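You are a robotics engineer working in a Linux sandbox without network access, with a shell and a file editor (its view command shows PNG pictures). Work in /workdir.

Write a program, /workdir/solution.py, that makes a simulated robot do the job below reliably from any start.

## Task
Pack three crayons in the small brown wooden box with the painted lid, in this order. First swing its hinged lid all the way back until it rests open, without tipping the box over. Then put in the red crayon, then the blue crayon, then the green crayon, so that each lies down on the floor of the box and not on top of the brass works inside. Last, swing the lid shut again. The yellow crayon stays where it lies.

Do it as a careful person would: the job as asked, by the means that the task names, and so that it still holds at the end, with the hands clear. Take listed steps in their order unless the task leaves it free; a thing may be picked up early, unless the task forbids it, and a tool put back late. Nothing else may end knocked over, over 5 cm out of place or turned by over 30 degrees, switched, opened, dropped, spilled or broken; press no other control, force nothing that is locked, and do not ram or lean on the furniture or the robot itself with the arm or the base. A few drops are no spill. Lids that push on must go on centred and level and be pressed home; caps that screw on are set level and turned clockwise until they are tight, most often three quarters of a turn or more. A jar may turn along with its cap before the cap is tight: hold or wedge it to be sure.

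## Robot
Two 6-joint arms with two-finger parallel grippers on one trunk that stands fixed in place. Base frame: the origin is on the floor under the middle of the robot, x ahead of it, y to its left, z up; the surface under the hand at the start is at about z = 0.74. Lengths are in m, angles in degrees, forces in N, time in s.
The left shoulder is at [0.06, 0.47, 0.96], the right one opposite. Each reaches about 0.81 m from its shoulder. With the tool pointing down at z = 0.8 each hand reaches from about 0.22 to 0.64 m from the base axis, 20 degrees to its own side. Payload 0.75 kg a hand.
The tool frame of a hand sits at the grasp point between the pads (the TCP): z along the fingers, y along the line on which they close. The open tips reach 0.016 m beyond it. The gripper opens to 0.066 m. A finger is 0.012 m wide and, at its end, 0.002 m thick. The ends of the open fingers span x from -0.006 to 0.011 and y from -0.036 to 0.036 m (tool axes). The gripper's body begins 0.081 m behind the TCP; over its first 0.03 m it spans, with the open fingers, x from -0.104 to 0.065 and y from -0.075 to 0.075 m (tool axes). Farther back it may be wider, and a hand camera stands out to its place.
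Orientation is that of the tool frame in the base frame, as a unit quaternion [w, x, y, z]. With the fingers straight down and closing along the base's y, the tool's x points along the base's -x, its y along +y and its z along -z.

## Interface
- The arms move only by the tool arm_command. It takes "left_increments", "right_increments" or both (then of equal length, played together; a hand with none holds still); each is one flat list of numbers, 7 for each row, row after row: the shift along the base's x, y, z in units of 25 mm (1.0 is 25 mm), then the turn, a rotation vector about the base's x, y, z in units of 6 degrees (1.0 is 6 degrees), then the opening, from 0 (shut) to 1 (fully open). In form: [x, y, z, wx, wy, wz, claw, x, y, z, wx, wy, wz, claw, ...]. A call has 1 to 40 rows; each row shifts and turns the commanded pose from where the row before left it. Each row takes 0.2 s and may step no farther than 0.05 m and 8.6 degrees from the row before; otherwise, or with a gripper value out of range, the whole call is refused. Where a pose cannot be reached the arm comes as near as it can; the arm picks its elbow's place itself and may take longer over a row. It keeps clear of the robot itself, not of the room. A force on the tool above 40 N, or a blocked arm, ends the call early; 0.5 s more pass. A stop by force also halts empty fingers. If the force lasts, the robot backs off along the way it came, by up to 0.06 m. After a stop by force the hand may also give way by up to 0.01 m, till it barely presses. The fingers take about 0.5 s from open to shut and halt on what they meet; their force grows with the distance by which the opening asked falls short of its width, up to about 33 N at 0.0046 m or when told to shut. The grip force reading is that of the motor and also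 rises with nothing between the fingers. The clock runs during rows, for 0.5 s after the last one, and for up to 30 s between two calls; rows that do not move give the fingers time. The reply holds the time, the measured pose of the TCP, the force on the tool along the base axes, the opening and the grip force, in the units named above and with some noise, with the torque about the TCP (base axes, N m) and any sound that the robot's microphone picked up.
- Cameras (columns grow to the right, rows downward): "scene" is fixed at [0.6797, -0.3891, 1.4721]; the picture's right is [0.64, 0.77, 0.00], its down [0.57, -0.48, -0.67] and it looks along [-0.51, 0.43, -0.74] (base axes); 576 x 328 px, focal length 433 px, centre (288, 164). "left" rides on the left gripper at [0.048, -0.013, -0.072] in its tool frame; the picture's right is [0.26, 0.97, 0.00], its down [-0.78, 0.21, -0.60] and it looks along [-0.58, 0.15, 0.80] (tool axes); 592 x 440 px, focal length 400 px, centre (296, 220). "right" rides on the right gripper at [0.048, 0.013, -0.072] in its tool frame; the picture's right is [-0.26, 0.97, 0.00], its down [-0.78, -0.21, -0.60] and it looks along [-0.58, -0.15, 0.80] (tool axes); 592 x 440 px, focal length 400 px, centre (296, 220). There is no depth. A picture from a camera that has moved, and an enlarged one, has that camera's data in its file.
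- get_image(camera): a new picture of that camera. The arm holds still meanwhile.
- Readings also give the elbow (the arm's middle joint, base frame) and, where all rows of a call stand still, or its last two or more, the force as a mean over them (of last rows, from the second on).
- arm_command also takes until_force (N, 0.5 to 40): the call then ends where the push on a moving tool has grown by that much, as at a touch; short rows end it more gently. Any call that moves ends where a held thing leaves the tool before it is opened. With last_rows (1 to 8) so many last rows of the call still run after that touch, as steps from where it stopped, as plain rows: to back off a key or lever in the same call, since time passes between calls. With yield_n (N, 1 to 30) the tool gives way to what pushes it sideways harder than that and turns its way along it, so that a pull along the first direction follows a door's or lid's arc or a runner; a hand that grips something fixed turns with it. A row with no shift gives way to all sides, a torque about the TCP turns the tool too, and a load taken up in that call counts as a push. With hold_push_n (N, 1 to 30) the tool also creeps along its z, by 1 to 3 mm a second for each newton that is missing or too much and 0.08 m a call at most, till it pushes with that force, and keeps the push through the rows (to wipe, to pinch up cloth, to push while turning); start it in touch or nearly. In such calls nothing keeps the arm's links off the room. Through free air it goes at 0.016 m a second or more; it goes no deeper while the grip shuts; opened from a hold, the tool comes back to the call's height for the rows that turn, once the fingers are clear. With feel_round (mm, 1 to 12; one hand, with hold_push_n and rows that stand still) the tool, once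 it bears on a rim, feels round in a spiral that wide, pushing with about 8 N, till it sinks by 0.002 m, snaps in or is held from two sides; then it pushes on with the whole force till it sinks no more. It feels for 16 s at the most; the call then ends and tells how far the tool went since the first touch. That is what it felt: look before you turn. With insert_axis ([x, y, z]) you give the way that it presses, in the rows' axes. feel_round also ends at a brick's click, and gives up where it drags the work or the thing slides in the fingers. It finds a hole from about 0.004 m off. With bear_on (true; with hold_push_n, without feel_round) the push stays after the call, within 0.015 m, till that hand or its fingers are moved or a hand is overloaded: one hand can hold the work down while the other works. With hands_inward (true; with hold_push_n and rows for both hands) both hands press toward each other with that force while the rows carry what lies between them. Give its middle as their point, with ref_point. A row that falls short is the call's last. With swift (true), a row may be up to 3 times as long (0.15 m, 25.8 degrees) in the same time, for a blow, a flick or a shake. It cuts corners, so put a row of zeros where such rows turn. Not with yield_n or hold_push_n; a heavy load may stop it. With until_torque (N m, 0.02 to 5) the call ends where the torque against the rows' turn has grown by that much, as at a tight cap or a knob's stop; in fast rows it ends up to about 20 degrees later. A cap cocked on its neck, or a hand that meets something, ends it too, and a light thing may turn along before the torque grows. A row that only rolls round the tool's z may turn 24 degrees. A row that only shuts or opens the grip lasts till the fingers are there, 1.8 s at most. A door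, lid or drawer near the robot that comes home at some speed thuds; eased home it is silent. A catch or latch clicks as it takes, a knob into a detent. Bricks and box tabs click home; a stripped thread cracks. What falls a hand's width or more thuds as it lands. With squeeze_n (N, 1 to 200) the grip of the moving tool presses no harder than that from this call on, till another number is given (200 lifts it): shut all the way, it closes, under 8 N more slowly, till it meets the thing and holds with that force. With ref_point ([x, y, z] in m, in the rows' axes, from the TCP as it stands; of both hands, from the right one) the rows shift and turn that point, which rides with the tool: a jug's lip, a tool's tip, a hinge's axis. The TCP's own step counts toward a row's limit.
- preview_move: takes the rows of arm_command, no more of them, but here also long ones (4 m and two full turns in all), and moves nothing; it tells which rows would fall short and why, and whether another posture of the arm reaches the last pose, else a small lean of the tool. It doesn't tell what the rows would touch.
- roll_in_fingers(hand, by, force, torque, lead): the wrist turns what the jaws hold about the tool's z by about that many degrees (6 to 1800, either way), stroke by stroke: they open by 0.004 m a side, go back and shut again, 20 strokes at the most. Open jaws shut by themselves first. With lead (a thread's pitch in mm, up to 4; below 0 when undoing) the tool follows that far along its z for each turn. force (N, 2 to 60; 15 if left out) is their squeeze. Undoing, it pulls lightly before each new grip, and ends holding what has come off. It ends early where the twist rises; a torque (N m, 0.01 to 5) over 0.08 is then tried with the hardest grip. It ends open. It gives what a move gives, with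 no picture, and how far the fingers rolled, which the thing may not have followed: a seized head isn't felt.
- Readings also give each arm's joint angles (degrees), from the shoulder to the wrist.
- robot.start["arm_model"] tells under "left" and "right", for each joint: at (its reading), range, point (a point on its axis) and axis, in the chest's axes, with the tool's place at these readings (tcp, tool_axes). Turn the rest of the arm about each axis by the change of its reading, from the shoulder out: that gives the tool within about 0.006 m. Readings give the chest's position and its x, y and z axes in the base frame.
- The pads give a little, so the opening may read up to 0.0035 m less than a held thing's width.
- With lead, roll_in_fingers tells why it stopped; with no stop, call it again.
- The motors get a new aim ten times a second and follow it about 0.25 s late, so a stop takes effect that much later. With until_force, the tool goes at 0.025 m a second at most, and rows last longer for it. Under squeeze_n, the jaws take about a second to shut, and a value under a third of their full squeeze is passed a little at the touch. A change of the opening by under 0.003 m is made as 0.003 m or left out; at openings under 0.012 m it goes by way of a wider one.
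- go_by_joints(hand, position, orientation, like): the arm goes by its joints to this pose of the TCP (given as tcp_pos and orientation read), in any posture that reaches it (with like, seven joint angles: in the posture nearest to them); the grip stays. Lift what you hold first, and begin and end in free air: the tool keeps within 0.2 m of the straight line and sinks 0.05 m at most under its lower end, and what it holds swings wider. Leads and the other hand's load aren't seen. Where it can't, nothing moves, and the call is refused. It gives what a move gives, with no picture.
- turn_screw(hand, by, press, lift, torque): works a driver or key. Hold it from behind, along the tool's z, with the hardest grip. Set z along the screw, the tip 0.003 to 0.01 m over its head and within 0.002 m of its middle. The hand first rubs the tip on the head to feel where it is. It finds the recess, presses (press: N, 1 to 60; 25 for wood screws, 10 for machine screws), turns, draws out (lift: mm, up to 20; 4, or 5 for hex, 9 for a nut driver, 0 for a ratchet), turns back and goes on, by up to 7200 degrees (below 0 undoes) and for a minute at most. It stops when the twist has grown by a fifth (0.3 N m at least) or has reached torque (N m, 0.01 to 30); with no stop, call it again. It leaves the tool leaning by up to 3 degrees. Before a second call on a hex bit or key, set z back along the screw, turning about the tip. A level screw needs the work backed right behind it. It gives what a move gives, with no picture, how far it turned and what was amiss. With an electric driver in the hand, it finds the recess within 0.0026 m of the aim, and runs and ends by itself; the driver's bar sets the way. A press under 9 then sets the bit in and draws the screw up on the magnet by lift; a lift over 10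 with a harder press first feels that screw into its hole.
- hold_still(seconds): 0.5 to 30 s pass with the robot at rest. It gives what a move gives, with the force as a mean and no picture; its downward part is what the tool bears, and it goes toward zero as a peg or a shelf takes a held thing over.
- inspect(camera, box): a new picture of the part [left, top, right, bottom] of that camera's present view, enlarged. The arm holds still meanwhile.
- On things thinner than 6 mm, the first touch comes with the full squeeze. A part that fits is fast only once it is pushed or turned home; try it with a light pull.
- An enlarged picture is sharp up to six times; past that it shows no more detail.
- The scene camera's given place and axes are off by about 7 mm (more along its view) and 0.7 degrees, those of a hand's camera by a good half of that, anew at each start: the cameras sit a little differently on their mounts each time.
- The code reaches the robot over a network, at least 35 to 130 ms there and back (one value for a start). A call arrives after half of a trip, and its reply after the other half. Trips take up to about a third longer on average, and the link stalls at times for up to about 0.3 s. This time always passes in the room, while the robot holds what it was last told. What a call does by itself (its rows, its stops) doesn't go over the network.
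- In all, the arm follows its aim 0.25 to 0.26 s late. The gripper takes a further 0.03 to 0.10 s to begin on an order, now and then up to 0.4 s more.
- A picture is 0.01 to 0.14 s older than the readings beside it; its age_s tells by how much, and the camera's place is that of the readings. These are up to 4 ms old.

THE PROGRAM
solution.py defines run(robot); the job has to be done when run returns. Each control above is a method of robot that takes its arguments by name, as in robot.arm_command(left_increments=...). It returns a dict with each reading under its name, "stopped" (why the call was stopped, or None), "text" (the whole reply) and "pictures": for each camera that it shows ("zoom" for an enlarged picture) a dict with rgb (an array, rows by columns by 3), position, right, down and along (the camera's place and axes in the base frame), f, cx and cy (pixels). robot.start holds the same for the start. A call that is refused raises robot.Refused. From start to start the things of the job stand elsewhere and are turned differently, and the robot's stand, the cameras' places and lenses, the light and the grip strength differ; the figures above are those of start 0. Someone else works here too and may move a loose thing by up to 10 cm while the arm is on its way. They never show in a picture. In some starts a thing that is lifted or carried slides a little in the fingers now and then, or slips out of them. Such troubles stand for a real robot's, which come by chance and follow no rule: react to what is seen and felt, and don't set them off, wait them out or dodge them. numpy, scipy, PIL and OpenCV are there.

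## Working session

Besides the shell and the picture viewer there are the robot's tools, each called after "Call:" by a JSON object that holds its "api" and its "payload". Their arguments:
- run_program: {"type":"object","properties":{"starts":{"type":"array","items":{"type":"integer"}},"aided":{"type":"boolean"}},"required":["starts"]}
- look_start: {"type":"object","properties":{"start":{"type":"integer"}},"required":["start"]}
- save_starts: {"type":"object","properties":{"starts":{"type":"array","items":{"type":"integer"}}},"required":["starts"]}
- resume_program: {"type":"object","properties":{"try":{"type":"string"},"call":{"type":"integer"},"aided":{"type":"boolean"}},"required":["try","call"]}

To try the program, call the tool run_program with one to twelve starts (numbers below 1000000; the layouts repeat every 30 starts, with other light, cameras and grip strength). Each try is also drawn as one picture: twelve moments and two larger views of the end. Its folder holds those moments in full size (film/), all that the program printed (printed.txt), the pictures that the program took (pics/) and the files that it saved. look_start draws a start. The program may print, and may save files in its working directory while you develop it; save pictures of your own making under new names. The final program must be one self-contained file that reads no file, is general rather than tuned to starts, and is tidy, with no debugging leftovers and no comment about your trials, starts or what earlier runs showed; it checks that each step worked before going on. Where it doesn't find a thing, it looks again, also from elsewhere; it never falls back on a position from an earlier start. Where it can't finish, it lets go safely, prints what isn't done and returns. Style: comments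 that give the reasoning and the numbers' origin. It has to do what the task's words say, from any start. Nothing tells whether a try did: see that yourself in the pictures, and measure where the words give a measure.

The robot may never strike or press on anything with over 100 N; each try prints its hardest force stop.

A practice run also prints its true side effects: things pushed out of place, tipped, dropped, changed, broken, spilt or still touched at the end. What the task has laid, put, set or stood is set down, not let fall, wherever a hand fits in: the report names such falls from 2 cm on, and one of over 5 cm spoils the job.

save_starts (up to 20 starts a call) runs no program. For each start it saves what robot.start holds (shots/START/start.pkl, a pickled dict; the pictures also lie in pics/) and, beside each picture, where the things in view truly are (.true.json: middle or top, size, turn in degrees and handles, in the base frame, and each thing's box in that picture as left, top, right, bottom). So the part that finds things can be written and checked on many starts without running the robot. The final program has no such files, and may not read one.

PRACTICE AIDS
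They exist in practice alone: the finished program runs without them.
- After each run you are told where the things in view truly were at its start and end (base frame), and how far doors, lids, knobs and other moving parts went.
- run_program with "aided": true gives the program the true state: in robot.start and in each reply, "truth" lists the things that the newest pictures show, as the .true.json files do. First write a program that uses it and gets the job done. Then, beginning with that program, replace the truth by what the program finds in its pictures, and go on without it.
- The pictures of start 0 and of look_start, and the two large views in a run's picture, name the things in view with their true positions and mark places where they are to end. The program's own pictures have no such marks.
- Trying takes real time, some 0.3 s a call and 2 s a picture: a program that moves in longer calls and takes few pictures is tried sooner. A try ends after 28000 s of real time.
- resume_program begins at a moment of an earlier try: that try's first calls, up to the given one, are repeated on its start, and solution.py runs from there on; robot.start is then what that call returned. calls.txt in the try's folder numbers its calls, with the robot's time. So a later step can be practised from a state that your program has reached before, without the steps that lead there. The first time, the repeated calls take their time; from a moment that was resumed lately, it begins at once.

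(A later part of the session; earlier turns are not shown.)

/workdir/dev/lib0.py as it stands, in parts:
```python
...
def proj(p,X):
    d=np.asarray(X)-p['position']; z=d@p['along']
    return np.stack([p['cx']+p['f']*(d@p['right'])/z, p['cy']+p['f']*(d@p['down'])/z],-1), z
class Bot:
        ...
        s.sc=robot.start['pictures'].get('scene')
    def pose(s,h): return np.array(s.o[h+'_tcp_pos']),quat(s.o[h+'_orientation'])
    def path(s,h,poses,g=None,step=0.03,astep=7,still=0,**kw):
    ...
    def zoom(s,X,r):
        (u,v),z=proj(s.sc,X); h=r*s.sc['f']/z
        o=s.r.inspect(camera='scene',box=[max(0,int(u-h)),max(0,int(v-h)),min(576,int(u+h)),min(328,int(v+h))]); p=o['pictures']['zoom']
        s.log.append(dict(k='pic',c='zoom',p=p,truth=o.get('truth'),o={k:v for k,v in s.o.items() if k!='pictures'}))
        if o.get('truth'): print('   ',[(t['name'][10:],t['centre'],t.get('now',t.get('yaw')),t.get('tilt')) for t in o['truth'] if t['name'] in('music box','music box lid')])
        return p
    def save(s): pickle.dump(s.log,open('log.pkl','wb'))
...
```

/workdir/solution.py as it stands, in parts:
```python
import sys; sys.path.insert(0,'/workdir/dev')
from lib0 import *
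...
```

View /workdir/tmp/a.png

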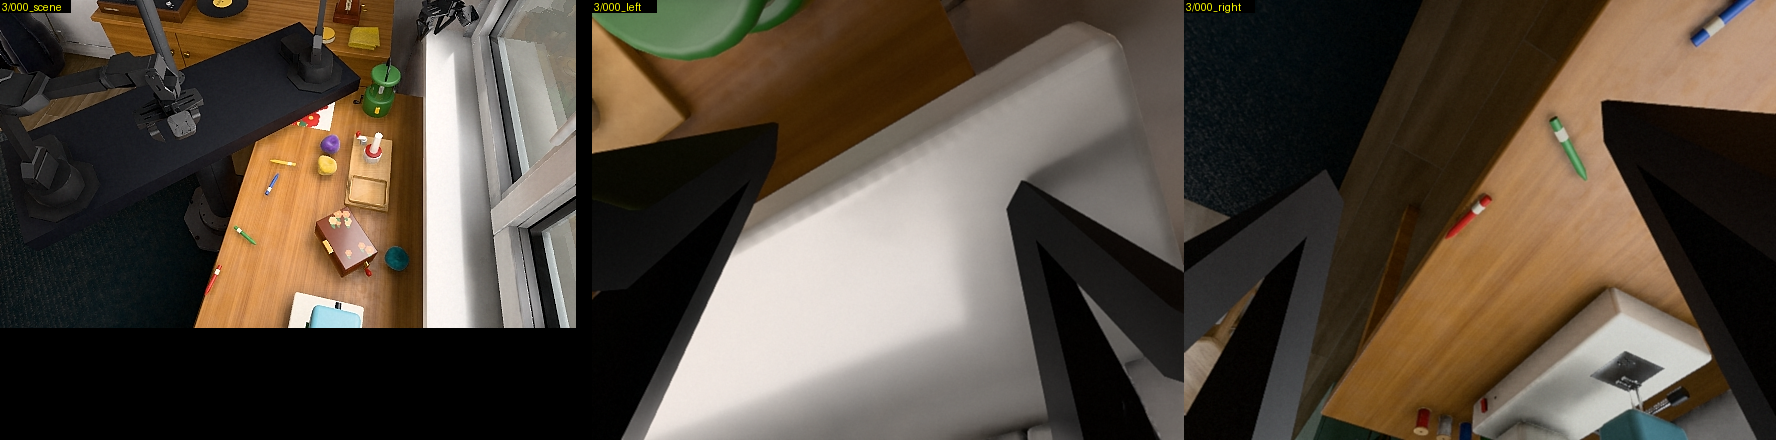

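```bash
cd /workdir; mkdir -p src; cat > src/p1_geom.py <<'E'
import itertools

import cv2
import numpy as np
from scipy import ndimage
from scipy.spatial.transform import Rotation

DEG = np.pi / 180
MM = 1e-3
EX, EY, EZ = np.eye(3)
HANDS = ("left", "right")


# ---------------------------------------------------------------------------
# Poses (4 x 4 matrices; all of these also take stacks of them)
# ---------------------------------------------------------------------------

def unit(v):
    v = np.asarray(v, float)
    return v / (np.linalg.norm(v, axis=-1, keepdims=True) + 1e-12)


def length(v):
    return np.linalg.norm(v, axis=-1)


def shift(v):
    v = np.asarray(v, float)
    pose = np.tile(np.eye(4), v.shape[:-1] + (1, 1))
    pose[..., :3, 3] = v
    return pose


def turn(axis, angle=1.0):
    """Rotation about an axis through the origin, or by a rotation vector."""
    v = np.asarray(axis, float) * np.asarray(angle, float)[..., None]
    pose = shift(np.zeros_like(v))
    pose[..., :3, :3] = Rotation.from_rotvec(v.reshape(-1, 3)).as_matrix().reshape(v.shape + (3,))
    return pose


def rotation_vector(pose):
    flat = Rotation.from_matrix(pose[..., :3, :3].reshape(-1, 3, 3)).as_rotvec()
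    return flat.reshape(pose.shape[:-2] + (3,))


def inverse(pose):
    return np.linalg.inv(pose)


def origin(pose):
    return pose[..., :3, 3]


def carry(pose, points):
    """A point (3) or points (n x 3) of a pose's frame, in the frame around it."""
    points = np.asarray(points, float)
    if points.ndim == 1:
        return pose[..., :3, :3] @ points + origin(pose)
    return points @ np.swapaxes(pose[..., :3, :3], -1, -2) + origin(pose)[..., None, :]


def small_motion(six):
    return shift(six[:3]) @ turn(six[3:6])


# ---------------------------------------------------------------------------
# The arm
# ---------------------------------------------------------------------------

# Link lengths and joint ranges as in robot.start["arm_model"].
SHOULDER = {"left": np.array([0.06, 0.47, 0.96]), "right": np.array([0.06, -0.47, 0.96])}
UPPER_ARM, FOREARM, WRIST_TO_TCP = 0.30586, 0.3, 0.19972
ELBOW_KINK = 11.226 * DEG
FULL_OPENING = 0.066
DOWN = turn(EY, np.pi)


def forward(hand, q):
    """Tool pose for waist, shoulder, elbow, forearm roll, wrist pitch and wrist roll."""
    q = np.moveaxis(np.asarray(q, float), -1, 0)
    upper = UPPER_ARM * np.array([np.sin(ELBOW_KINK), 0, np.cos(ELBOW_KINK)])
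    return (shift(SHOULDER[hand]) @ turn(EZ, q[0]) @ turn(EY, q[1]) @ shift(upper)
            @ turn(EY, q[2]) @ shift(FOREARM * EZ) @ turn(EZ, q[3]) @ turn(EY, q[4])
            @ turn(EZ, q[5]) @ shift(WRIST_TO_TCP * EZ))


def joints(hand, tool):
    """The elbow-up solution; out of reach it comes with a straight elbow."""
    wrist = carry(tool, -WRIST_TO_TCP * EZ) - SHOULDER[hand]
    waist = np.arctan2(wrist[..., 1], wrist[..., 0])
    cosine = (length(wrist) ** 2 - UPPER_ARM ** 2 - FOREARM ** 2) / (2 * UPPER_ARM * FOREARM)
    bend = np.arccos(np.clip(cosine, -1, 1))
    upper = (np.arctan2(length(wrist[..., :2]), wrist[..., 2])
             - np.arctan2(FOREARM * np.sin(bend), UPPER_ARM + FOREARM * np.cos(bend)))
    m = turn(EY, -upper - bend) @ turn(EZ, -waist) @ tool
    return np.stack([waist, upper - ELBOW_KINK, bend + ELBOW_KINK,
                     np.arctan2(m[..., 1, 2], m[..., 0, 2]),
                     np.arccos(np.clip(m[..., 2, 2], -1, 1)),
                     np.arctan2(m[..., 2, 1], -m[..., 2, 0])], axis=-1)


def nominal_mount(hand):
    """The hand camera in the tool frame, as the pictures' data give it."""
    side = 1 if hand == "left" else -1
    along = unit([-0.5768, 0.1530 * side, 0.8024])
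    right = unit(np.cross(along, EZ))
    mount = shift([0.0484, -0.0128 * side, -0.0725])
    mount[:3, :3] = np.stack([right, np.cross(along, right), along], axis=1)
    return mount


# ---------------------------------------------------------------------------
# Shapes (sizes measured in calibrated pictures)
# ---------------------------------------------------------------------------

def block(x, y, z):
    """Low and high corner of a cuboid, from three ranges in mm."""
    return np.array([x, y, z], float).T * MM


def corners(cuboid):
    return np.array(list(itertools.product(*cuboid.T)))


def distance_to(cuboid, points):
    """Signed distance of points from a cuboid."""
    d = np.maximum(cuboid[0] - points, points - cuboid[1])
    return length(np.maximum(d, 0)) + np.minimum(d.max(-1), 0)


# Box frame: origin on the table under the box's middle, x along the hinge
# towards the crank, y towards the hinge, z up. Lid and tab are given shut.
TABLE_Z = 0.74
BODY = block((-80, 80), (-55, 55), (0, 70))
HOLLOW = block((-72, 72), (-47, 47), (20, 70))
LID = block((-80, 80), (-56, 54), (71, 81))
TAB = block((-20, 20), (-72, -56), (73, 79))
COMB = block((-50, 50), (-34, -12), (31, 34))
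BARREL_AXIS, BARREL_RADIUS, BARREL_HALF = np.array([0, 18, 38]) * MM, 12 * MM, 50 * MM
HINGE = np.array([0, 56, 71]) * MM
LID_OPEN = 100 * DEG
ROUNDING = {"body": 3 * MM, "lid": 3 * MM, "tab": 1.5 * MM}


def lid_pose(angle):
    return shift(HINGE) @ turn(-EX, angle) @ shift(-HINGE)
E
cat > src/p2_edges.py <<'E'


# ---------------------------------------------------------------------------
# Pictures, and fitting the outlines of known shapes to them
# ---------------------------------------------------------------------------

class View:
    """A picture with its lens. `pose` is the best guess of the camera's true pose."""

    def __init__(self, picture, camera, q=None, opening=None):
        self.camera, self.q, self.opening = camera, q, opening
        self.rgb = cv2.GaussianBlur(np.asarray(picture["rgb"], np.float32), (0, 0), 0.8)
        self.size = np.array(self.rgb.shape[1::-1])
        self.f = picture["f"]
        self.centre = np.array([picture["cx"], picture["cy"]]) - 0.5
        self.stated = shift(picture["position"])
        axes = np.stack([picture[k] for k in ("right", "down", "along")], axis=1)
        self.stated[:3, :3] = Rotation.from_matrix(axes).as_matrix()
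        self.pose = self.stated
        self.hidden = np.zeros(self.rgb.shape[:2], np.uint8)

    def pixels(self, local):
        return local[..., :2] / np.maximum(local[..., 2:], 0.005) * self.f + self.centre

    def project(self, points):
        return self.pixels(carry(inverse(self.pose), points))

    def rays(self, uv):
        xy = (np.asarray(uv, float) - self.centre) / self.f
        return unit(np.concatenate([xy, np.ones_like(xy[..., :1])], -1) @ self.pose[:3, :3].T)

    def at_height(self, uv, z):
        rays, eye = self.rays(uv), origin(self.pose)
        return eye + rays * (z - eye[2]) / np.minimum(rays[..., 2:], -1e-3)

    def hide(self, local, margin):
        """Mark the convex hull of these points (camera frame) as covered by the robot."""
        hull = cv2.convexHull(np.clip(self.pixels(local), -5000, 5000).astype(np.int32))
        cv2.fillConvexPoly(self.hidden, hull, 1)
        cv2.polylines(self.hidden, [hull], True, 1, 2 * margin)

    def shows(self, uv, border=3):
        inside = ((uv >= border) & (uv <= self.size - 1 - border)).all(-1)
        col, row = np.moveaxis(np.clip(uv, 0, self.size - 1).astype(int), -1, 0)
        return inside & (self.hidden[row, col] == 0)


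def sample(image, uv):
    flat = np.clip(uv, -1e4, 1e4).reshape(-1, uv.shape[-2], 2).astype(np.float32)
    values = cv2.remap(image, flat, None, cv2.INTER_LINEAR, borderMode=cv2.BORDER_REPLICATE)
    return values.reshape(uv.shape[:-1] + image.shape[2:])


FINGER_EDGE, WOOD_EDGE, BRASS_EDGE, STEEL_EDGE = range(4)


def edge_strength(view, uv, normals, kinds, offsets):
    """How well each place along each outward normal looks like that kind of edge."""
    spots = uv[:, None] + normals[:, None] * offsets[:, None]
    inner = sample(view.rgb, spots - 1.25 * normals[:, None])
    outer = sample(view.rgb, spots + 1.25 * normals[:, None])
    # Scaled so that a step counts about the same in shade as in full light.
    step = (outer - inner) / np.sqrt((inner + outer).mean(-1, keepdims=True) + 20)
    red, green, blue = np.moveaxis(step, -1, 0)
    strength = np.choose(kinds[:, None], [
        np.maximum(red, green),                    # fingers are darker than all else
        np.maximum(green, 1.3 * (green - blue)),   # the lacquer is dark, or in glare less yellow
        np.maximum(blue - green, np.maximum(-green, red - green)),
        -0.5 * blue])
    return np.maximum(strength, 0), view.shows(spots)


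def fit_outline(view, outline, mean, cov, tolerance=0.3 * MM):
    """Bayesian fit of a shape's parameters to the edges in a picture.

    outline(x) samples the visible edges and returns place (the samples' places in
    the camera frame as a function of the parameters), their outward normals in the
    picture, their kinds and their weights. The result is the new mean and covariance,
    the share of samples that met an edge, and the number of those.
    """
    rng = np.random.default_rng(0)
    values, vectors = np.linalg.eigh(cov)
    root = vectors * np.sqrt(np.maximum(values, 0))
    identity = np.eye(len(mean))

    def linearise(z):
        place, normals, kinds, weights = outline(mean + root @ z)
        local = place(mean + root @ z)
        uv = view.pixels(local)
        slope = np.stack([((view.pixels(place(mean + root @ (z + 1e-3 * e))) - uv) * normals).sum(1)
                          for e in identity], axis=1) / 1e-3
        noise = 0.3 ** 2 + (tolerance * view.f / local[:, 2]) ** 2
        return uv, normals, kinds, slope, weights / noise

    def search(z, spread):
        """Particle search, from blurred edges to sharp ones; gives a few distinct optima."""
        uv, normals, kinds, slope, _ = linearise(z)
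        if len(uv) < 12:
            return []
        sigma = spread * np.median(length(slope))
        reach = int(np.clip(4 * sigma, 6, 110))
        strength, _ = edge_strength(view, uv, normals, kinds, np.arange(-reach, reach + 1.0))
        strength = strength / (strength + 0.7)
        basis = np.linalg.svd(slope, full_matrices=False)[2][:7]
        crowd = spread * 1.2 * rng.normal(size=(3000, len(basis))) @ basis
        blur = max(sigma / 3, 1.0)
        while True:
            bell = np.exp(-0.5 * (np.arange(-int(3 * blur), int(3 * blur) + 1) / blur) ** 2)
            wide = np.exp(ndimage.grey_dilation(np.log(strength + 0.02), structure=np.log(bell)[None]))
            index = np.clip(np.rint(crowd @ slope.T).astype(int) + reach, 0, 2 * reach)
            score = wide[np.arange(len(uv)), index].mean(1) - 0.002 * ((z + crowd) ** 2).sum(1)
            crowd = crowd[np.argsort(-score)[:60]]
            if blur <= 1.0:
                break
            blur = max(blur * 0.6, 1.0)
            seen = slope @ basis.T
            scatter = np.linalg.inv(seen.T @ seen / len(uv) / (0.6 * blur) ** 2
                                    + np.eye(len(basis)) / (0.5 * spread) ** 2)
            steps = rng.normal(size=(1440, len(basis))) @ np.linalg.cholesky(scatter).T @ basis
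            crowd = np.vstack([crowd, np.repeat(crowd, 24, axis=0) + steps])
        return [z + crowd[0]]

    def polish(z):
        """Robust Gauss-Newton steps onto the nearest strong edges."""
        for width in (2.5, 1.5, 1.0, 1.0):
            uv, normals, kinds, slope, weights = linearise(z)
            if len(uv) < 12:
                return mean, cov, 0.0, 0
            offsets = np.arange(-3 * width, 3 * width + 0.1, 0.2)
            strength, shown = edge_strength(view, uv, normals, kinds, offsets)
            peak = (strength == ndimage.maximum_filter1d(strength, 9, axis=1)) & shown
            peak[:, [0, -1]] = False
            merit = strength * peak * np.exp(-0.5 * (offsets / (1.5 * width)) ** 2)
            miss, found = offsets[merit.argmax(1)], merit.max(1) > 0.35
            step = np.zeros_like(z)
            for _ in range(4):
                w = weights * found / (1 + ((miss - slope @ step) / width) ** 2) ** 2
                information = identity + slope.T @ (slope * w[:, None])
                step = np.linalg.solve(information, slope.T @ (w * miss) - z)
            z = z + step
        met = found & (np.abs(miss - slope @ step) < 1.5)
        return mean + root @ z, root @ np.linalg.inv(information) @ root.T, met.mean(), met.sum()

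    starts = search(np.zeros(len(mean)), 1.0)
    # A large first step slides the samples along their edges, so search once more from there.
    starts += [z for first in list(starts) for z in search(first, 0.5)]
    return max((polish(z) for z in starts), key=lambda fit: fit[2], default=(mean, cov, 0.0, 0))


def outward_normals(view, local, along, outward):
    """Picture normals of edges that run `along` and face `outward` (camera frame)."""
    uv = view.pixels(local)
    tangent = unit(view.pixels(local + 1e-4 * along) - uv)
    normals = np.stack([tangent[:, 1], -tangent[:, 0]], axis=1)
    facing = ((view.pixels(local + 1e-4 * outward) - uv) * normals).sum(1)
    return normals * np.where(facing < 0, -1, 1)[:, None]


def rod_side(a, b, radius, eye, towards, spacing):
    """Samples on that silhouette line of a rod which lies on the side `towards`."""
    count = max(3, int(length(b - a) / spacing))
    side = unit(np.cross(b - a, a - eye))
    side *= 1 if side @ towards > 0 else -1
    points = a + np.outer((np.arange(count) + 0.5) / count, b - a) + radius * side
    return np.hstack([points, np.tile([*unit(b - a), *side], (count, 1))])


def cuboid_silhouette(cuboid, radius, eye, spacing):
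    """Silhouette lines of a cuboid with rounded edges: rows of point, direction, outward."""
    core = cuboid + np.array([[radius], [-radius]])
    lines = []
    for axis, i, j in itertools.product(range(3), (0, 1), (0, 1)):
        u, v = (axis + 1) % 3, (axis + 2) % 3
        ends = core.copy()
        ends[:, u], ends[:, v] = core[i, u], core[j, v]
        out_u, out_v = 2 * i - 1, 2 * j - 1
        if ((eye[u] - cuboid[i, u]) * out_u > 0) != ((eye[v] - cuboid[j, v]) * out_v > 0):
            towards = np.eye(3)[u] * out_u + np.eye(3)[v] * out_v
            lines.append(rod_side(*ends, radius, eye, towards, spacing))
    return lines


def blocked_by(cuboid, eye, points, beyond=1.0):
    """Whether the sight lines to these points (or so much farther) pass through a cuboid."""
    t = (cuboid[:, None] - eye) / (points - eye + 1e-12)
    enter, leave = t.min(0).max(1), t.max(0).min(1)
    return (enter < leave) & (enter < beyond) & (leave > 0)


def seen_inside_box(eye, lid_angle, points):
    """Whether points in the box can be seen past its rim and lid (all in the box frame)."""
    at_rim = points + (eye - points) * (HOLLOW[1, 2] - points[:, 2:]) / (eye[2] - points[:, 2:])
    to_lid = inverse(lid_pose(lid_angle))
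    return ((np.abs(at_rim[:, :2]) < HOLLOW[1, :2]).all(1)
            & ~blocked_by(LID, carry(to_lid, eye), carry(to_lid, points))
            & ~blocked_by(TAB, carry(to_lid, eye), carry(to_lid, points)))


def box_outline(view, box_in_camera, lid_angle):
    """The box's outline for fit_outline; both arguments are functions of the parameters."""

    def outline(x):
        pose, lid = box_in_camera(x), lid_pose(lid_angle(x))
        eye = origin(inverse(pose))
        lid_eye = carry(inverse(lid), eye)
        barrel = BARREL_AXIS + np.outer([-1, 1], (BARREL_HALF - 3 * MM) * EX)
        across = np.cross(EX, BARREL_AXIS - eye)
        parts = [
            (WOOD_EDGE, False, cuboid_silhouette(BODY, ROUNDING["body"], eye, 4 * MM)),
            (WOOD_EDGE, True, cuboid_silhouette(LID, ROUNDING["lid"], lid_eye, 4 * MM)),
            (BRASS_EDGE, True, cuboid_silhouette(TAB, ROUNDING["tab"], lid_eye, 2 * MM)),
            (BRASS_EDGE, False, [rod_side(*barrel, BARREL_RADIUS, eye, s * across, 6 * MM)
                                 for s in (-1, 1)]),
            # The comb's rear edge is broken up by its teeth.
            (STEEL_EDGE, False, [line for line in cuboid_silhouette(COMB, 0, eye, 2.5 * MM)
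                                 if line[:, 1].min() < COMB[1, 1] - MM and abs(line[0, 5]) < 0.5])]
        # Errors along one line are alike, so a line counts as three samples at most.
        rows = np.vstack([np.hstack([line, np.tile([kind, on_lid, min(0.25, 3 / len(line))],
                                                   (len(line), 1))])
                          for kind, on_lid, lines in parts for line in lines])
        kinds, on_lid = rows[:, 9].astype(int), rows[:, 10:11] > 0
        points, along, outward = (np.where(on_lid, moved, own) for own, moved in (
            (rows[:, :3], carry(lid, rows[:, :3])),
            (rows[:, 3:6], rows[:, 3:6] @ lid[:3, :3].T), (rows[:, 6:9], rows[:, 6:9] @ lid[:3, :3].T)))

        # Wood in front of wood shows no edge, so such samples need a clear view beyond as well.
        beside = points + 1.5 * MM * outward
        beside_lid = carry(inverse(lid), beside)
        depth = np.where(kinds == WOOD_EDGE, 9.0, 0.995)
        clear = ~(blocked_by(BODY, eye, beside, depth) | blocked_by(LID, lid_eye, beside_lid, depth)
                  | blocked_by(TAB, lid_eye, beside_lid, depth))
        works = (kinds != WOOD_EDGE) & ~on_lid[:, 0]
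        keep = np.where(works, seen_inside_box(eye, lid_angle(x), beside), clear)
        local = carry(pose, points)
        keep &= view.shows(view.pixels(local), 5) & (local[:, 2] > 0.03)
        own, moves = rows[keep, :3], on_lid[keep]

        def place(y):
            return carry(box_in_camera(y), np.where(moves, carry(lid_pose(lid_angle(y)), own), own))

        normals = outward_normals(view, local[keep], along[keep] @ pose[:3, :3].T,
                                  outward[keep] @ pose[:3, :3].T)
        return place, normals, kinds[keep], rows[keep, 11]

    return outline
E
cat > dev/build.sh <<'E'
#!/bin/bash
cd /workdir; cat src/p*.py > dev/sol.py
E
chmod +x dev/build.sh; dev/build.sh
cat > dev/ut.py <<'E'
import sys; sys.path.insert(0,'/workdir/dev')
import sol
from sol import *
import pickle,json,time
from PIL import Image
np.set_printoptions(suppress=True,linewidth=220,precision=4)
def readpose(o,h):
    w,x,y,z=o[h+'_orientation']; T=shift(o[h+'_tcp_pos']); T[:3,:3]=Rotation.from_quat([x,y,z,w]).as_matrix(); return T
def things(s): return json.load(open(f'/workdir/shots/{s}/pics/000_scene.true.json'))['things']
def truebox(T):
    b=[t for t in T if t['name']=='music box'][0]
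    return shift([*b['centre'][:2],0.74])@turn(EZ,b['yaw']*DEG)
def draw(view,outline,x,im=None,col=None):
    if im is None: im=np.clip(view.rgb,0,255).astype(np.uint8).copy()
    place,n,k,w=outline(x); uv=view.pixels(place(x))
    for p,kk in zip(uv,k): cv2.circle(im,tuple((p*16).astype(int)),14,col or [(255,0,255),(0,255,255),(0,0,255),(255,0,0),(0,255,0),(0,255,0),(0,255,0)][kk],-1,cv2.LINE_AA,4)
    return im
def label(im,t): cv2.putText(im,t,(3,14),0,0.5,(0,0,0),3,cv2.LINE_AA); cv2.putText(im,t,(3,14),0,0.5,(255,255,0),1,cv2.LINE_AA); return im
def tile(ims,cols,sc=1,out='/workdir/tmp/a.png'):
    ims=[cv2.resize(i,None,fx=sc,fy=sc,interpolation=cv2.INTER_AREA if sc<1 else cv2.INTER_CUBIC) for i in ims]
    h=max(i.shape[0] for i in ims); w=max(i.shape[1] for i in ims); W=np.zeros((h*((len(ims)+cols-1)//cols),w*cols,3),np.uint8)
    for k,i in enumerate(ims): W[k//cols*h:k//cols*h+i.shape[0],k%cols*w:k%cols*w+i.shape[1]]=i if i.ndim==3 else i[...,None]
    Image.fromarray(W).save(out)
E
cat > dev/t_reg0.py <<'E'
from ut import *
E=pickle.load(open('/workdir/tmp/mounts.pkl','rb'))
ims=[];out=[]
for run,s,lid in (('005_start4',4,0),('005_start11',11,0),('005_start22',22,0),('007_start11',11,99.8)):
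    Tb=truebox(things(s)) if lid==0 else shift([0.487,0.118,0.74])@turn(EZ,-25*DEG)
    e=E[s,'left']; M=nominal_mount('left'); M[:3,:3]=turn(e[3:])[:3,:3]@M[:3,:3]; M[:3,3]=np.array([0.0482,-0.0128,-0.0722])+e[:3]
    for l in pickle.load(open(f'/workdir/runs/{run}/log.pkl','rb')):
        if l['k']=='move': cmd=l['cmd']
        if l['k']!='pic' or l['c']!='left': continue
        T=readpose(l['o'],'left'); v=View(l['p'],'left')
        for sd in(-1,1):
            P=np.array([[x,sd*(0.033+y),z] for x,y,z in [(0.008,0,.016),(-.002,0,.016),(.008,.002,.016),(.008+.012,0.026,-.044),(-.002-.022,0.004,-.044),(-.024,.028,-.044),(.03,0.003,-.06),(.03,0.03,-.06),(-.028,0.003,-.08)]])
            v.hide(carry(inverse(M),P),4)
        f=lambda x: inverse(shift(x[:3]+origin(T))@turn(x[3:6])@shift(-origin(T))@T@M)@Tb
        ol=box_outline(v,f,lambda x:lid*DEG)
        t=time.time(); x,C,q,n=fit_outline(v,ol,np.zeros(6),np.diag([.006]*3+[.04]*3)**2)
        qq=joints('left',T); T2=shift(x[:3]+origin(T))@turn(x[3:6])@shift(-origin(T))@T
        Tc=shift(cmd[0]); Tc[:3,:3]=cmd[1]
        print(s,f'{q:.2f} {n} {time.time()-t:.1f}s',(x*[1e3,1e3,1e3,57.3,57.3,57.3]).round(1),'q',(qq/DEG).round(),'dq',((joints('left',T2)-qq)/DEG).round(1),'lag',((joints('left',Tc)-qq)/DEG).round(1))
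        ims.append(label(draw(v,ol,x),f'{s} {q:.2f}')); out.append((s,lid,v,T,T2,M,Tb,Tc,C))
pickle.dump(out,open('/workdir/tmp/reg0.pkl','wb'))
tile([ims[i] for i in (0,5,9,16,20,33,42,44,47)],3)
E
cd dev; python3 t_reg0.py
```

```text
4 0.70 121 0.2s [ 2.4 -1.4  3.   0.2 -1.1  1.1] q [-54.  30.  55.   0.  95. -54.] dq [-0.3  0.3 -1.1  1.   0.4 -1.3] lag [ 0.   1.2 -1.8 -0.   0.3  0.1]
4 0.77 106 0.1s [ 1.4 -0.   4.9 -0.8 -0.6  0.1] q [-51.  33.  60.   0.  86. -51.] dq [ 0.1 -0.7  0.3 -0.  -0.6  0. ] lag [ 0.2  1.2 -1.3 -0.2  0.8  0.4]
4 0.77 114 0.1s [ 3.9 -1.6  2.7  1.1 -0.3  0.5] q [-47.  28.  72.  -0.  82.  -2.] dq [-0.2  1.2 -2.5  1.   1.9 -0.9] lag [-0.2 -1.6 -0.2  0.5 -0.4 -0.1]
4 0.72 135 0.1s [ 4.1  0.1  4.3  0.8 -0.5  0.9] q [-48.  20.  72.  -1.  90.  -3.] dq [-0.   0.8 -2.   0.9  1.5 -0.9] lag [-0.5 -1.6 -0.5  0.5  0.5 -0.3]
4 0.67 119 0.1s [-0.6  2.9  0.9  0.5 -1.5  1. ] q [-40.  26.  68.  -1.  86.  50.] dq [-0.3 -1.2  1.8  1.3 -1.4 -1.5] lag [-0.3  0.1 -0.   0.9 -1.2 -0.2]
4 0.69 109 0.1s [ 0.4  2.1  0.8  0.4 -0.7  0.6] q [-35.  16.  92.  -5.  56. 102.] dq [-0.2 -0.4  0.5  1.1 -0.5 -1.1] lag [-0.2 -2.2  1.6  0.7 -2.9 -0.4]
4 0.67 134 0.1s [ 0.8  4.1  0.2 -0.5 -0.3 -0.1] q [-38.   8. 106.  -4.  49.  55.] dq [ 0.7 -0.6  0.9 -0.7 -0.7  1.2] lag [-0.7 -1.7  1.   1.6 -2.1 -2.1]
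4 0.76 130 0.1s [-2.1 -3.1  0.8  0.6 -1.4  0.5] q [-48.  -2. 113.   1.  50.  -3.] dq [-1.5 -0.1  0.1  2.7 -0.4 -3.2] lag [-0.5 -0.6 -0.2  1.  -0.4 -1.3]
4 0.76 136 0.2s [-3.3 -4.6  5.2  0.3 -0.9  0.2] q [-54.   9. 101.   4.  50. -55.] dq [-1.3 -0.2 -0.7  1.7  0.7 -2.1] lag [-0.3  1.1 -1.2  0.3  0.3 -0.8]
4 0.69 109 0.3s [ 0.4 -1.1  6.2 -1.1 -0.5 -0.4] q [ -54.   18.   85.    5.   58. -101.] dq [ 0.1 -0.7  0.2 -0.5 -0.7  0.7] lag [ 0.2  1.  -1.5 -1.   0.3  0.6]
4 0.64 97 0.2s [-5.8 -5.2  6.5 -0.7 -0.8 -0.3] q [ -56.    8.  109.   14.   31. -111.] dq [-1.2 -0.7 -0.   1.5 -0.1 -1.9] lag [ 0.  -1.1 -0.2 -1.3 -0.6  1.1]
4 0.81 155 0.2s [ 0.  -4.   1.9  0.  -0.8  0.4] q [ -51.    9.   99.    7.   37. -145.] dq [-0.7  0.3 -0.6  1.9 -0.  -2.1] lag [ 0.6  0.8 -0.8 -1.7 -0.8  1.4]
4 0.78 109 0.1s [ 0.9  0.5  4.3 -0.9 -0.9 -0. ] q [-51.  33.  62.  -0.  86. -51.] dq [ 0.  -1.1  1.   0.2 -1.2  0.1] lag [-0.2  1.5 -2.6  0.2  1.2  0.1]
4 0.66 97 0.1s [ 2.7 -1.6 -0.4  0.6 -1.   1.6] q [-47.  56.  18.  -3. 119. -19.] dq [-0.2  3.3 -6.6  0.8  2.9 -1.7] lag [ 0.8  4.5 -6.6  2.5  9.1 17.4]
11 0.76 142 0.1s [ -1.  -16.5   3.8   0.6   1.    1.2] q [-48.  32.  52.  -0.  96. -48.] dq [-1.2  5.2 -9.8 -0.4  5.7 -2.4] lag [ 0.3  1.3 -1.8  0.1  0.6  0.4]
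11 0.72 142 0.1s [ -2.5 -14.1   2.3   0.8   0.3   1.1] q [-45.  36.  55.  -0.  89. -45.] dq [-1.4  3.1 -6.   0.4  3.6 -2.5] lag [-0.1  1.1 -1.   0.1  0.3  0. ]
11 0.72 116 0.1s [-2.  -3.5  1.1 -1.7  0.1  0.9] q [-41.  32.  66.  -1.  84.   5.] dq [ 0.1 -0.7  1.  -1.4 -1.4 -0.6] lag [-0.1 -1.8 -0.2  0.7 -0.1 -0.2]
11 0.66 149 0.1s [-1.5 -6.1  2.9 -1.   0.3  0.4] q [-41.  23.  66.  -1.  93.   4.] dq [-0.3  0.3 -1.1 -0.9  0.3 -0.7] lag [-0.5 -2.4  1.   0.8 -0.9 -0.6]
11 0.72 125 0.1s [-2.6 -6.3  3.8 -0.6 -0.1  1.2] q [-34.  32.  60.  -1.  91.  56.] dq [-0.6 -0.1 -0.6 -0.5  0.2 -1.8] lag [-0.2 -0.6  1.2  0.8 -2.4 -0.3]
11 0.70 144 0.1s [-3.2  2.6  3.8 -2.1 -0.6  1.4] q [-30.  20.  86.  -4.  59. 107.] dq [ 0.6 -1.9  2.5 -1.6 -2.3 -0.2] lag [-0.1 -2.2  1.8  0.1 -3.1 -0.4]
11 0.68 103 0.1s [-2.   0.4  8.6 -1.2  1.1  1.8] q [-32.  11. 101.  -5.  50.  60.] dq [ 0.4 -0.8 -0.6 -1.3  1.6 -1.1] lag [-0.8 -1.7  0.8  1.6 -1.9 -1.8]
11 0.79 156 0.1s [-2.7 -2.5  3.4 -1.2 -0.1  0.4] q [-41.   1. 110.  -1.  50.   5.] dq [-0.2 -0.8  0.4 -0.8 -0.6 -0.4] lag [-0.9 -1.   0.2  1.7 -0.3 -2. ]
11 0.70 124 0.1s [-6.6 -7.7  2.2 -0.7 -0.7  1.9] q [-48.  11.  99.   3.  50. -49.] dq [-1.8 -0.3  0.3  1.7 -0.7 -4.6] lag [-0.2  1.2 -1.4  0.5  0.7 -0.5]
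11 0.68 130 0.1s [ -1.5 -15.9   2.1   1.2   0.6   1.5] q [-49.  20.  82.   5.  59. -96.] dq [-1.8  3.1 -5.5  1.4  4.  -3.3] lag [ 0.5  0.7 -0.9 -1.3  0.1  0.9]
11 0.66 113 0.1s [ -8.1 -11.2  -1.1   1.3  -1.3   0.8] q [ -51.   10.  108.   15.   31. -107.] dq [-3.1  1.  -1.1  6.4  1.6 -7.6] lag [ 0.5 -1.  -0.4 -2.  -0.4  2.3]
11 0.70 144 0.1s [-0.9 -2.3  2.3 -1.7 -0.   1.1] q [ -46.   12.   96.    8.   39. -141.] dq [-0.1 -0.4  0.5 -0.2 -1.3 -1.6] lag [ 0.8  0.5 -0.2 -2.3 -1.5  1.7]
11 0.76 137 0.1s [-0.9 -4.8  1.4 -1.6  0.5  1. ] q [-45.  36.  56.  -0.  88. -45.] dq [ 0.1 -0.  -0.2 -1.5 -0.6 -0.8] lag [-0.3  0.9 -1.1  0.3  0.7  0. ]
11 0.67 100 0.1s [-3.  -5.   8.7 -2.4 -0.3 -0.2] q [-42.  57.  15.  -3. 117. -20.] dq [-0.  -3.2  4.5 -1.6 -3.1 -0.1] lag [ 1.3  4.1 -4.2  3.1 11.  24.9]
22 0.73 138 0.1s [ 0.1  4.  -1.7  1.5 -1.   3.7] q [-54.  24.  66.   0.  91. -54.] dq [-0.4 -0.1  0.6  1.6  0.3 -4.1] lag [-0.1  0.7 -1.  -0.1 -0.   0.1]
22 0.78 114 0.1s [-1.6  5.7  0.8  0.6 -0.8  2.7] q [-51.  27.  70.   0.  83. -51.] dq [-0.1 -1.2  1.8  1.  -0.6 -3. ] lag [ 0.2  0.9 -0.4 -0.1  0.1  0.2]
22 0.69 119 0.1s [-4.3  3.5 -3.9  1.8 -2.4  3.5] q [-47.  23.  80.  -1.  79.  -2.] dq [-1.3 -1.   2.4  2.9 -1.6 -5.5] lag [-0.1 -1.7  0.   0.6 -0.2 -0.1]
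22 0.71 126 0.1s [-14.    3.1  -5.8   1.7  -4.1   3.9] q [-48.  14.  80.  -1.  88.  -3.] dq [-3.1 -3.   5.4  4.  -3.5 -7.5] lag [-0.3 -1.6 -0.3  0.6 -0.2 -0.3]
22 0.75 159 0.1s [ 0.2  4.9 -1.8  1.3 -0.3  4. ] q [-40.  21.  77.  -1.  83.  50.] dq [ 0.  -0.1  0.5  1.1  0.2 -4.1] lag [-0.4 -0.1  0.2  1.  -1.4 -0.3]
22 0.72 123 0.1s [ 0.7  3.9 -3.5  0.2  1.3  3.4] q [-34.  11.  99.  -5.  54. 103.] dq [ 0.3  0.5 -0.2  0.4  0.7 -3.4] lag [-0.1 -2.1  1.6  0.2 -2.7 -0.1]
22 0.64 121 0.1s [-7.8  1.9 -3.   0.8 -0.5  4.5] q [-38.   3. 112.  -5.  47.  55.] dq [-1.9 -1.1  2.   3.8 -1.1 -8.4] lag [-0.8 -1.4  0.8  1.7 -1.7 -1.8]
22 0.77 164 0.1s [-3.9 -0.9 -3.8  1.5 -0.5  3.7] q [-48.  -6. 118.   0.  49.  -3.] dq [-2.3  0.5  0.1  4.2  0.5 -8. ] lag [-0.8 -0.6  0.1  1.5 -0.1 -1.9]
22 0.77 126 0.1s [-2.7  2.2 -4.7  0.8 -0.7  3.1] q [-55.   5. 107.   5.  48. -57.] dq [-1.2  0.1  0.9  3.2 -0.2 -5.9] lag [-0.1  0.9 -1.  -0.2  0.3  0.2]
22 0.76 122 0.1s [-4.1  6.4 -3.3 -0.5 -1.1  3. ] q [ -55.   13.   91.    5.   56. -102.] dq [-0.7 -1.6  3.2  2.4 -2.2 -4.9] lag [ 0.2  0.6 -0.7 -1.  -0.3  0.8]
22 0.71 120 0.1s [-2.6  2.6 -5.2 -0.3 -0.2  2.5] q [ -58.    3.  114.   16.   31. -115.] dq [-0.9 -0.   1.3  4.1 -0.5 -6.7] lag [ 0.6 -1.2  0.5 -2.2 -1.4  2.4]
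22 0.81 147 0.1s [ 0.5 -0.7 -3.5  0.5  1.1  2.8] q [ -52.    5.  105.    8.   36. -147.] dq [-0.6  1.  -1.   2.1  1.6 -4.7] lag [ 0.8  0.4 -0.2 -2.4 -1.3  2.4]
22 0.80 115 0.1s [-2.4  6.1 -1.2  0.8 -1.3  3.1] q [-51.  27.  71.   0.  82. -52.] dq [-0.4 -1.4  2.5  1.5 -1.3 -3.8] lag [-0.   1.  -1.5 -0.1  0.5  0.4]
22 0.73 143 0.1s [-8.9  4.6 -1.   2.4 -3.2  4.5] q [-46.  57.  17.  -2. 123.  -4.] dq [-1.2 -8.6 16.8  2.6 -8.7 -5.3] lag [ 0.1  2.9 -5.3  1.1  5.9  2.6]
11 0.92 266 0.1s [-3.7 -2.   0.5 -1.6 -0.9  0.5] q [-42.  31.  71.  -0.  78. -18.] dq [-0.2 -1.6  2.6 -0.6 -2.7 -0.6] lag [-0.6  2.  -3.   0.4  0.8  0.2]
11 0.90 250 0.1s [-1.3 -0.4  2.1 -1.6 -0.1  0.9] q [-43.  14. 107.   1.  40. -19.] dq [ 0.2 -0.8  1.  -1.3 -1.4 -0. ] lag [-0.4  0.  -1.9  0.6  0.5 -0.4]
11 0.89 232 0.1s [-4.4 -0.9  0.8 -1.8 -0.8  0.1] q [-46.  26.  81.   2.  63. -67.] dq [-0.2 -1.6  2.7 -0.6 -3.  -0.2] lag [ 0.2  1.9 -3.1 -1.2  1.2  1.2]
11 0.86 213 0.1s [ 0.1 -2.4  1.4 -1.6  0.3  0.8] q [ -44.   42.   54.    2.   81. -110.] dq [ 0.3 -0.4  0.5 -1.3 -1.  -0.4] lag [ 0.4  1.8 -3.2 -1.3  0.5  0.7]
11 0.82 204 0.1s [-2.9  3.5  1.6 -3.1 -0.8 -0.1] q [ -46.   21.   95.    5.   42. -115.] dq [ 0.7 -2.1  3.7 -2.4 -4.5  1.8] lag [ 0.1 -0.6 -1.3 -1.5 -0.6  1.7]
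11 0.94 236 0.2s [-0.9 -2.5  1.9 -0.9 -0.5  0.9] q [ -42.   22.   87.    3.   47. -153.] dq [-0.3 -0.4  0.4  0.3 -0.9 -1.5] lag [ 0.3  0.9 -0.9 -1.5 -1.6  1.2]
11 0.76 161 0.2s [-0.8 -1.9  0.  -1.  -0.1  0.6] q [ -41.   40.   58.    1.   74. -152.] dq [ 0.  -0.5  0.9 -0.6 -1.2 -0.6] lag [ 0.4  1.  -1.5 -1.1 -0.9  1.1]
```

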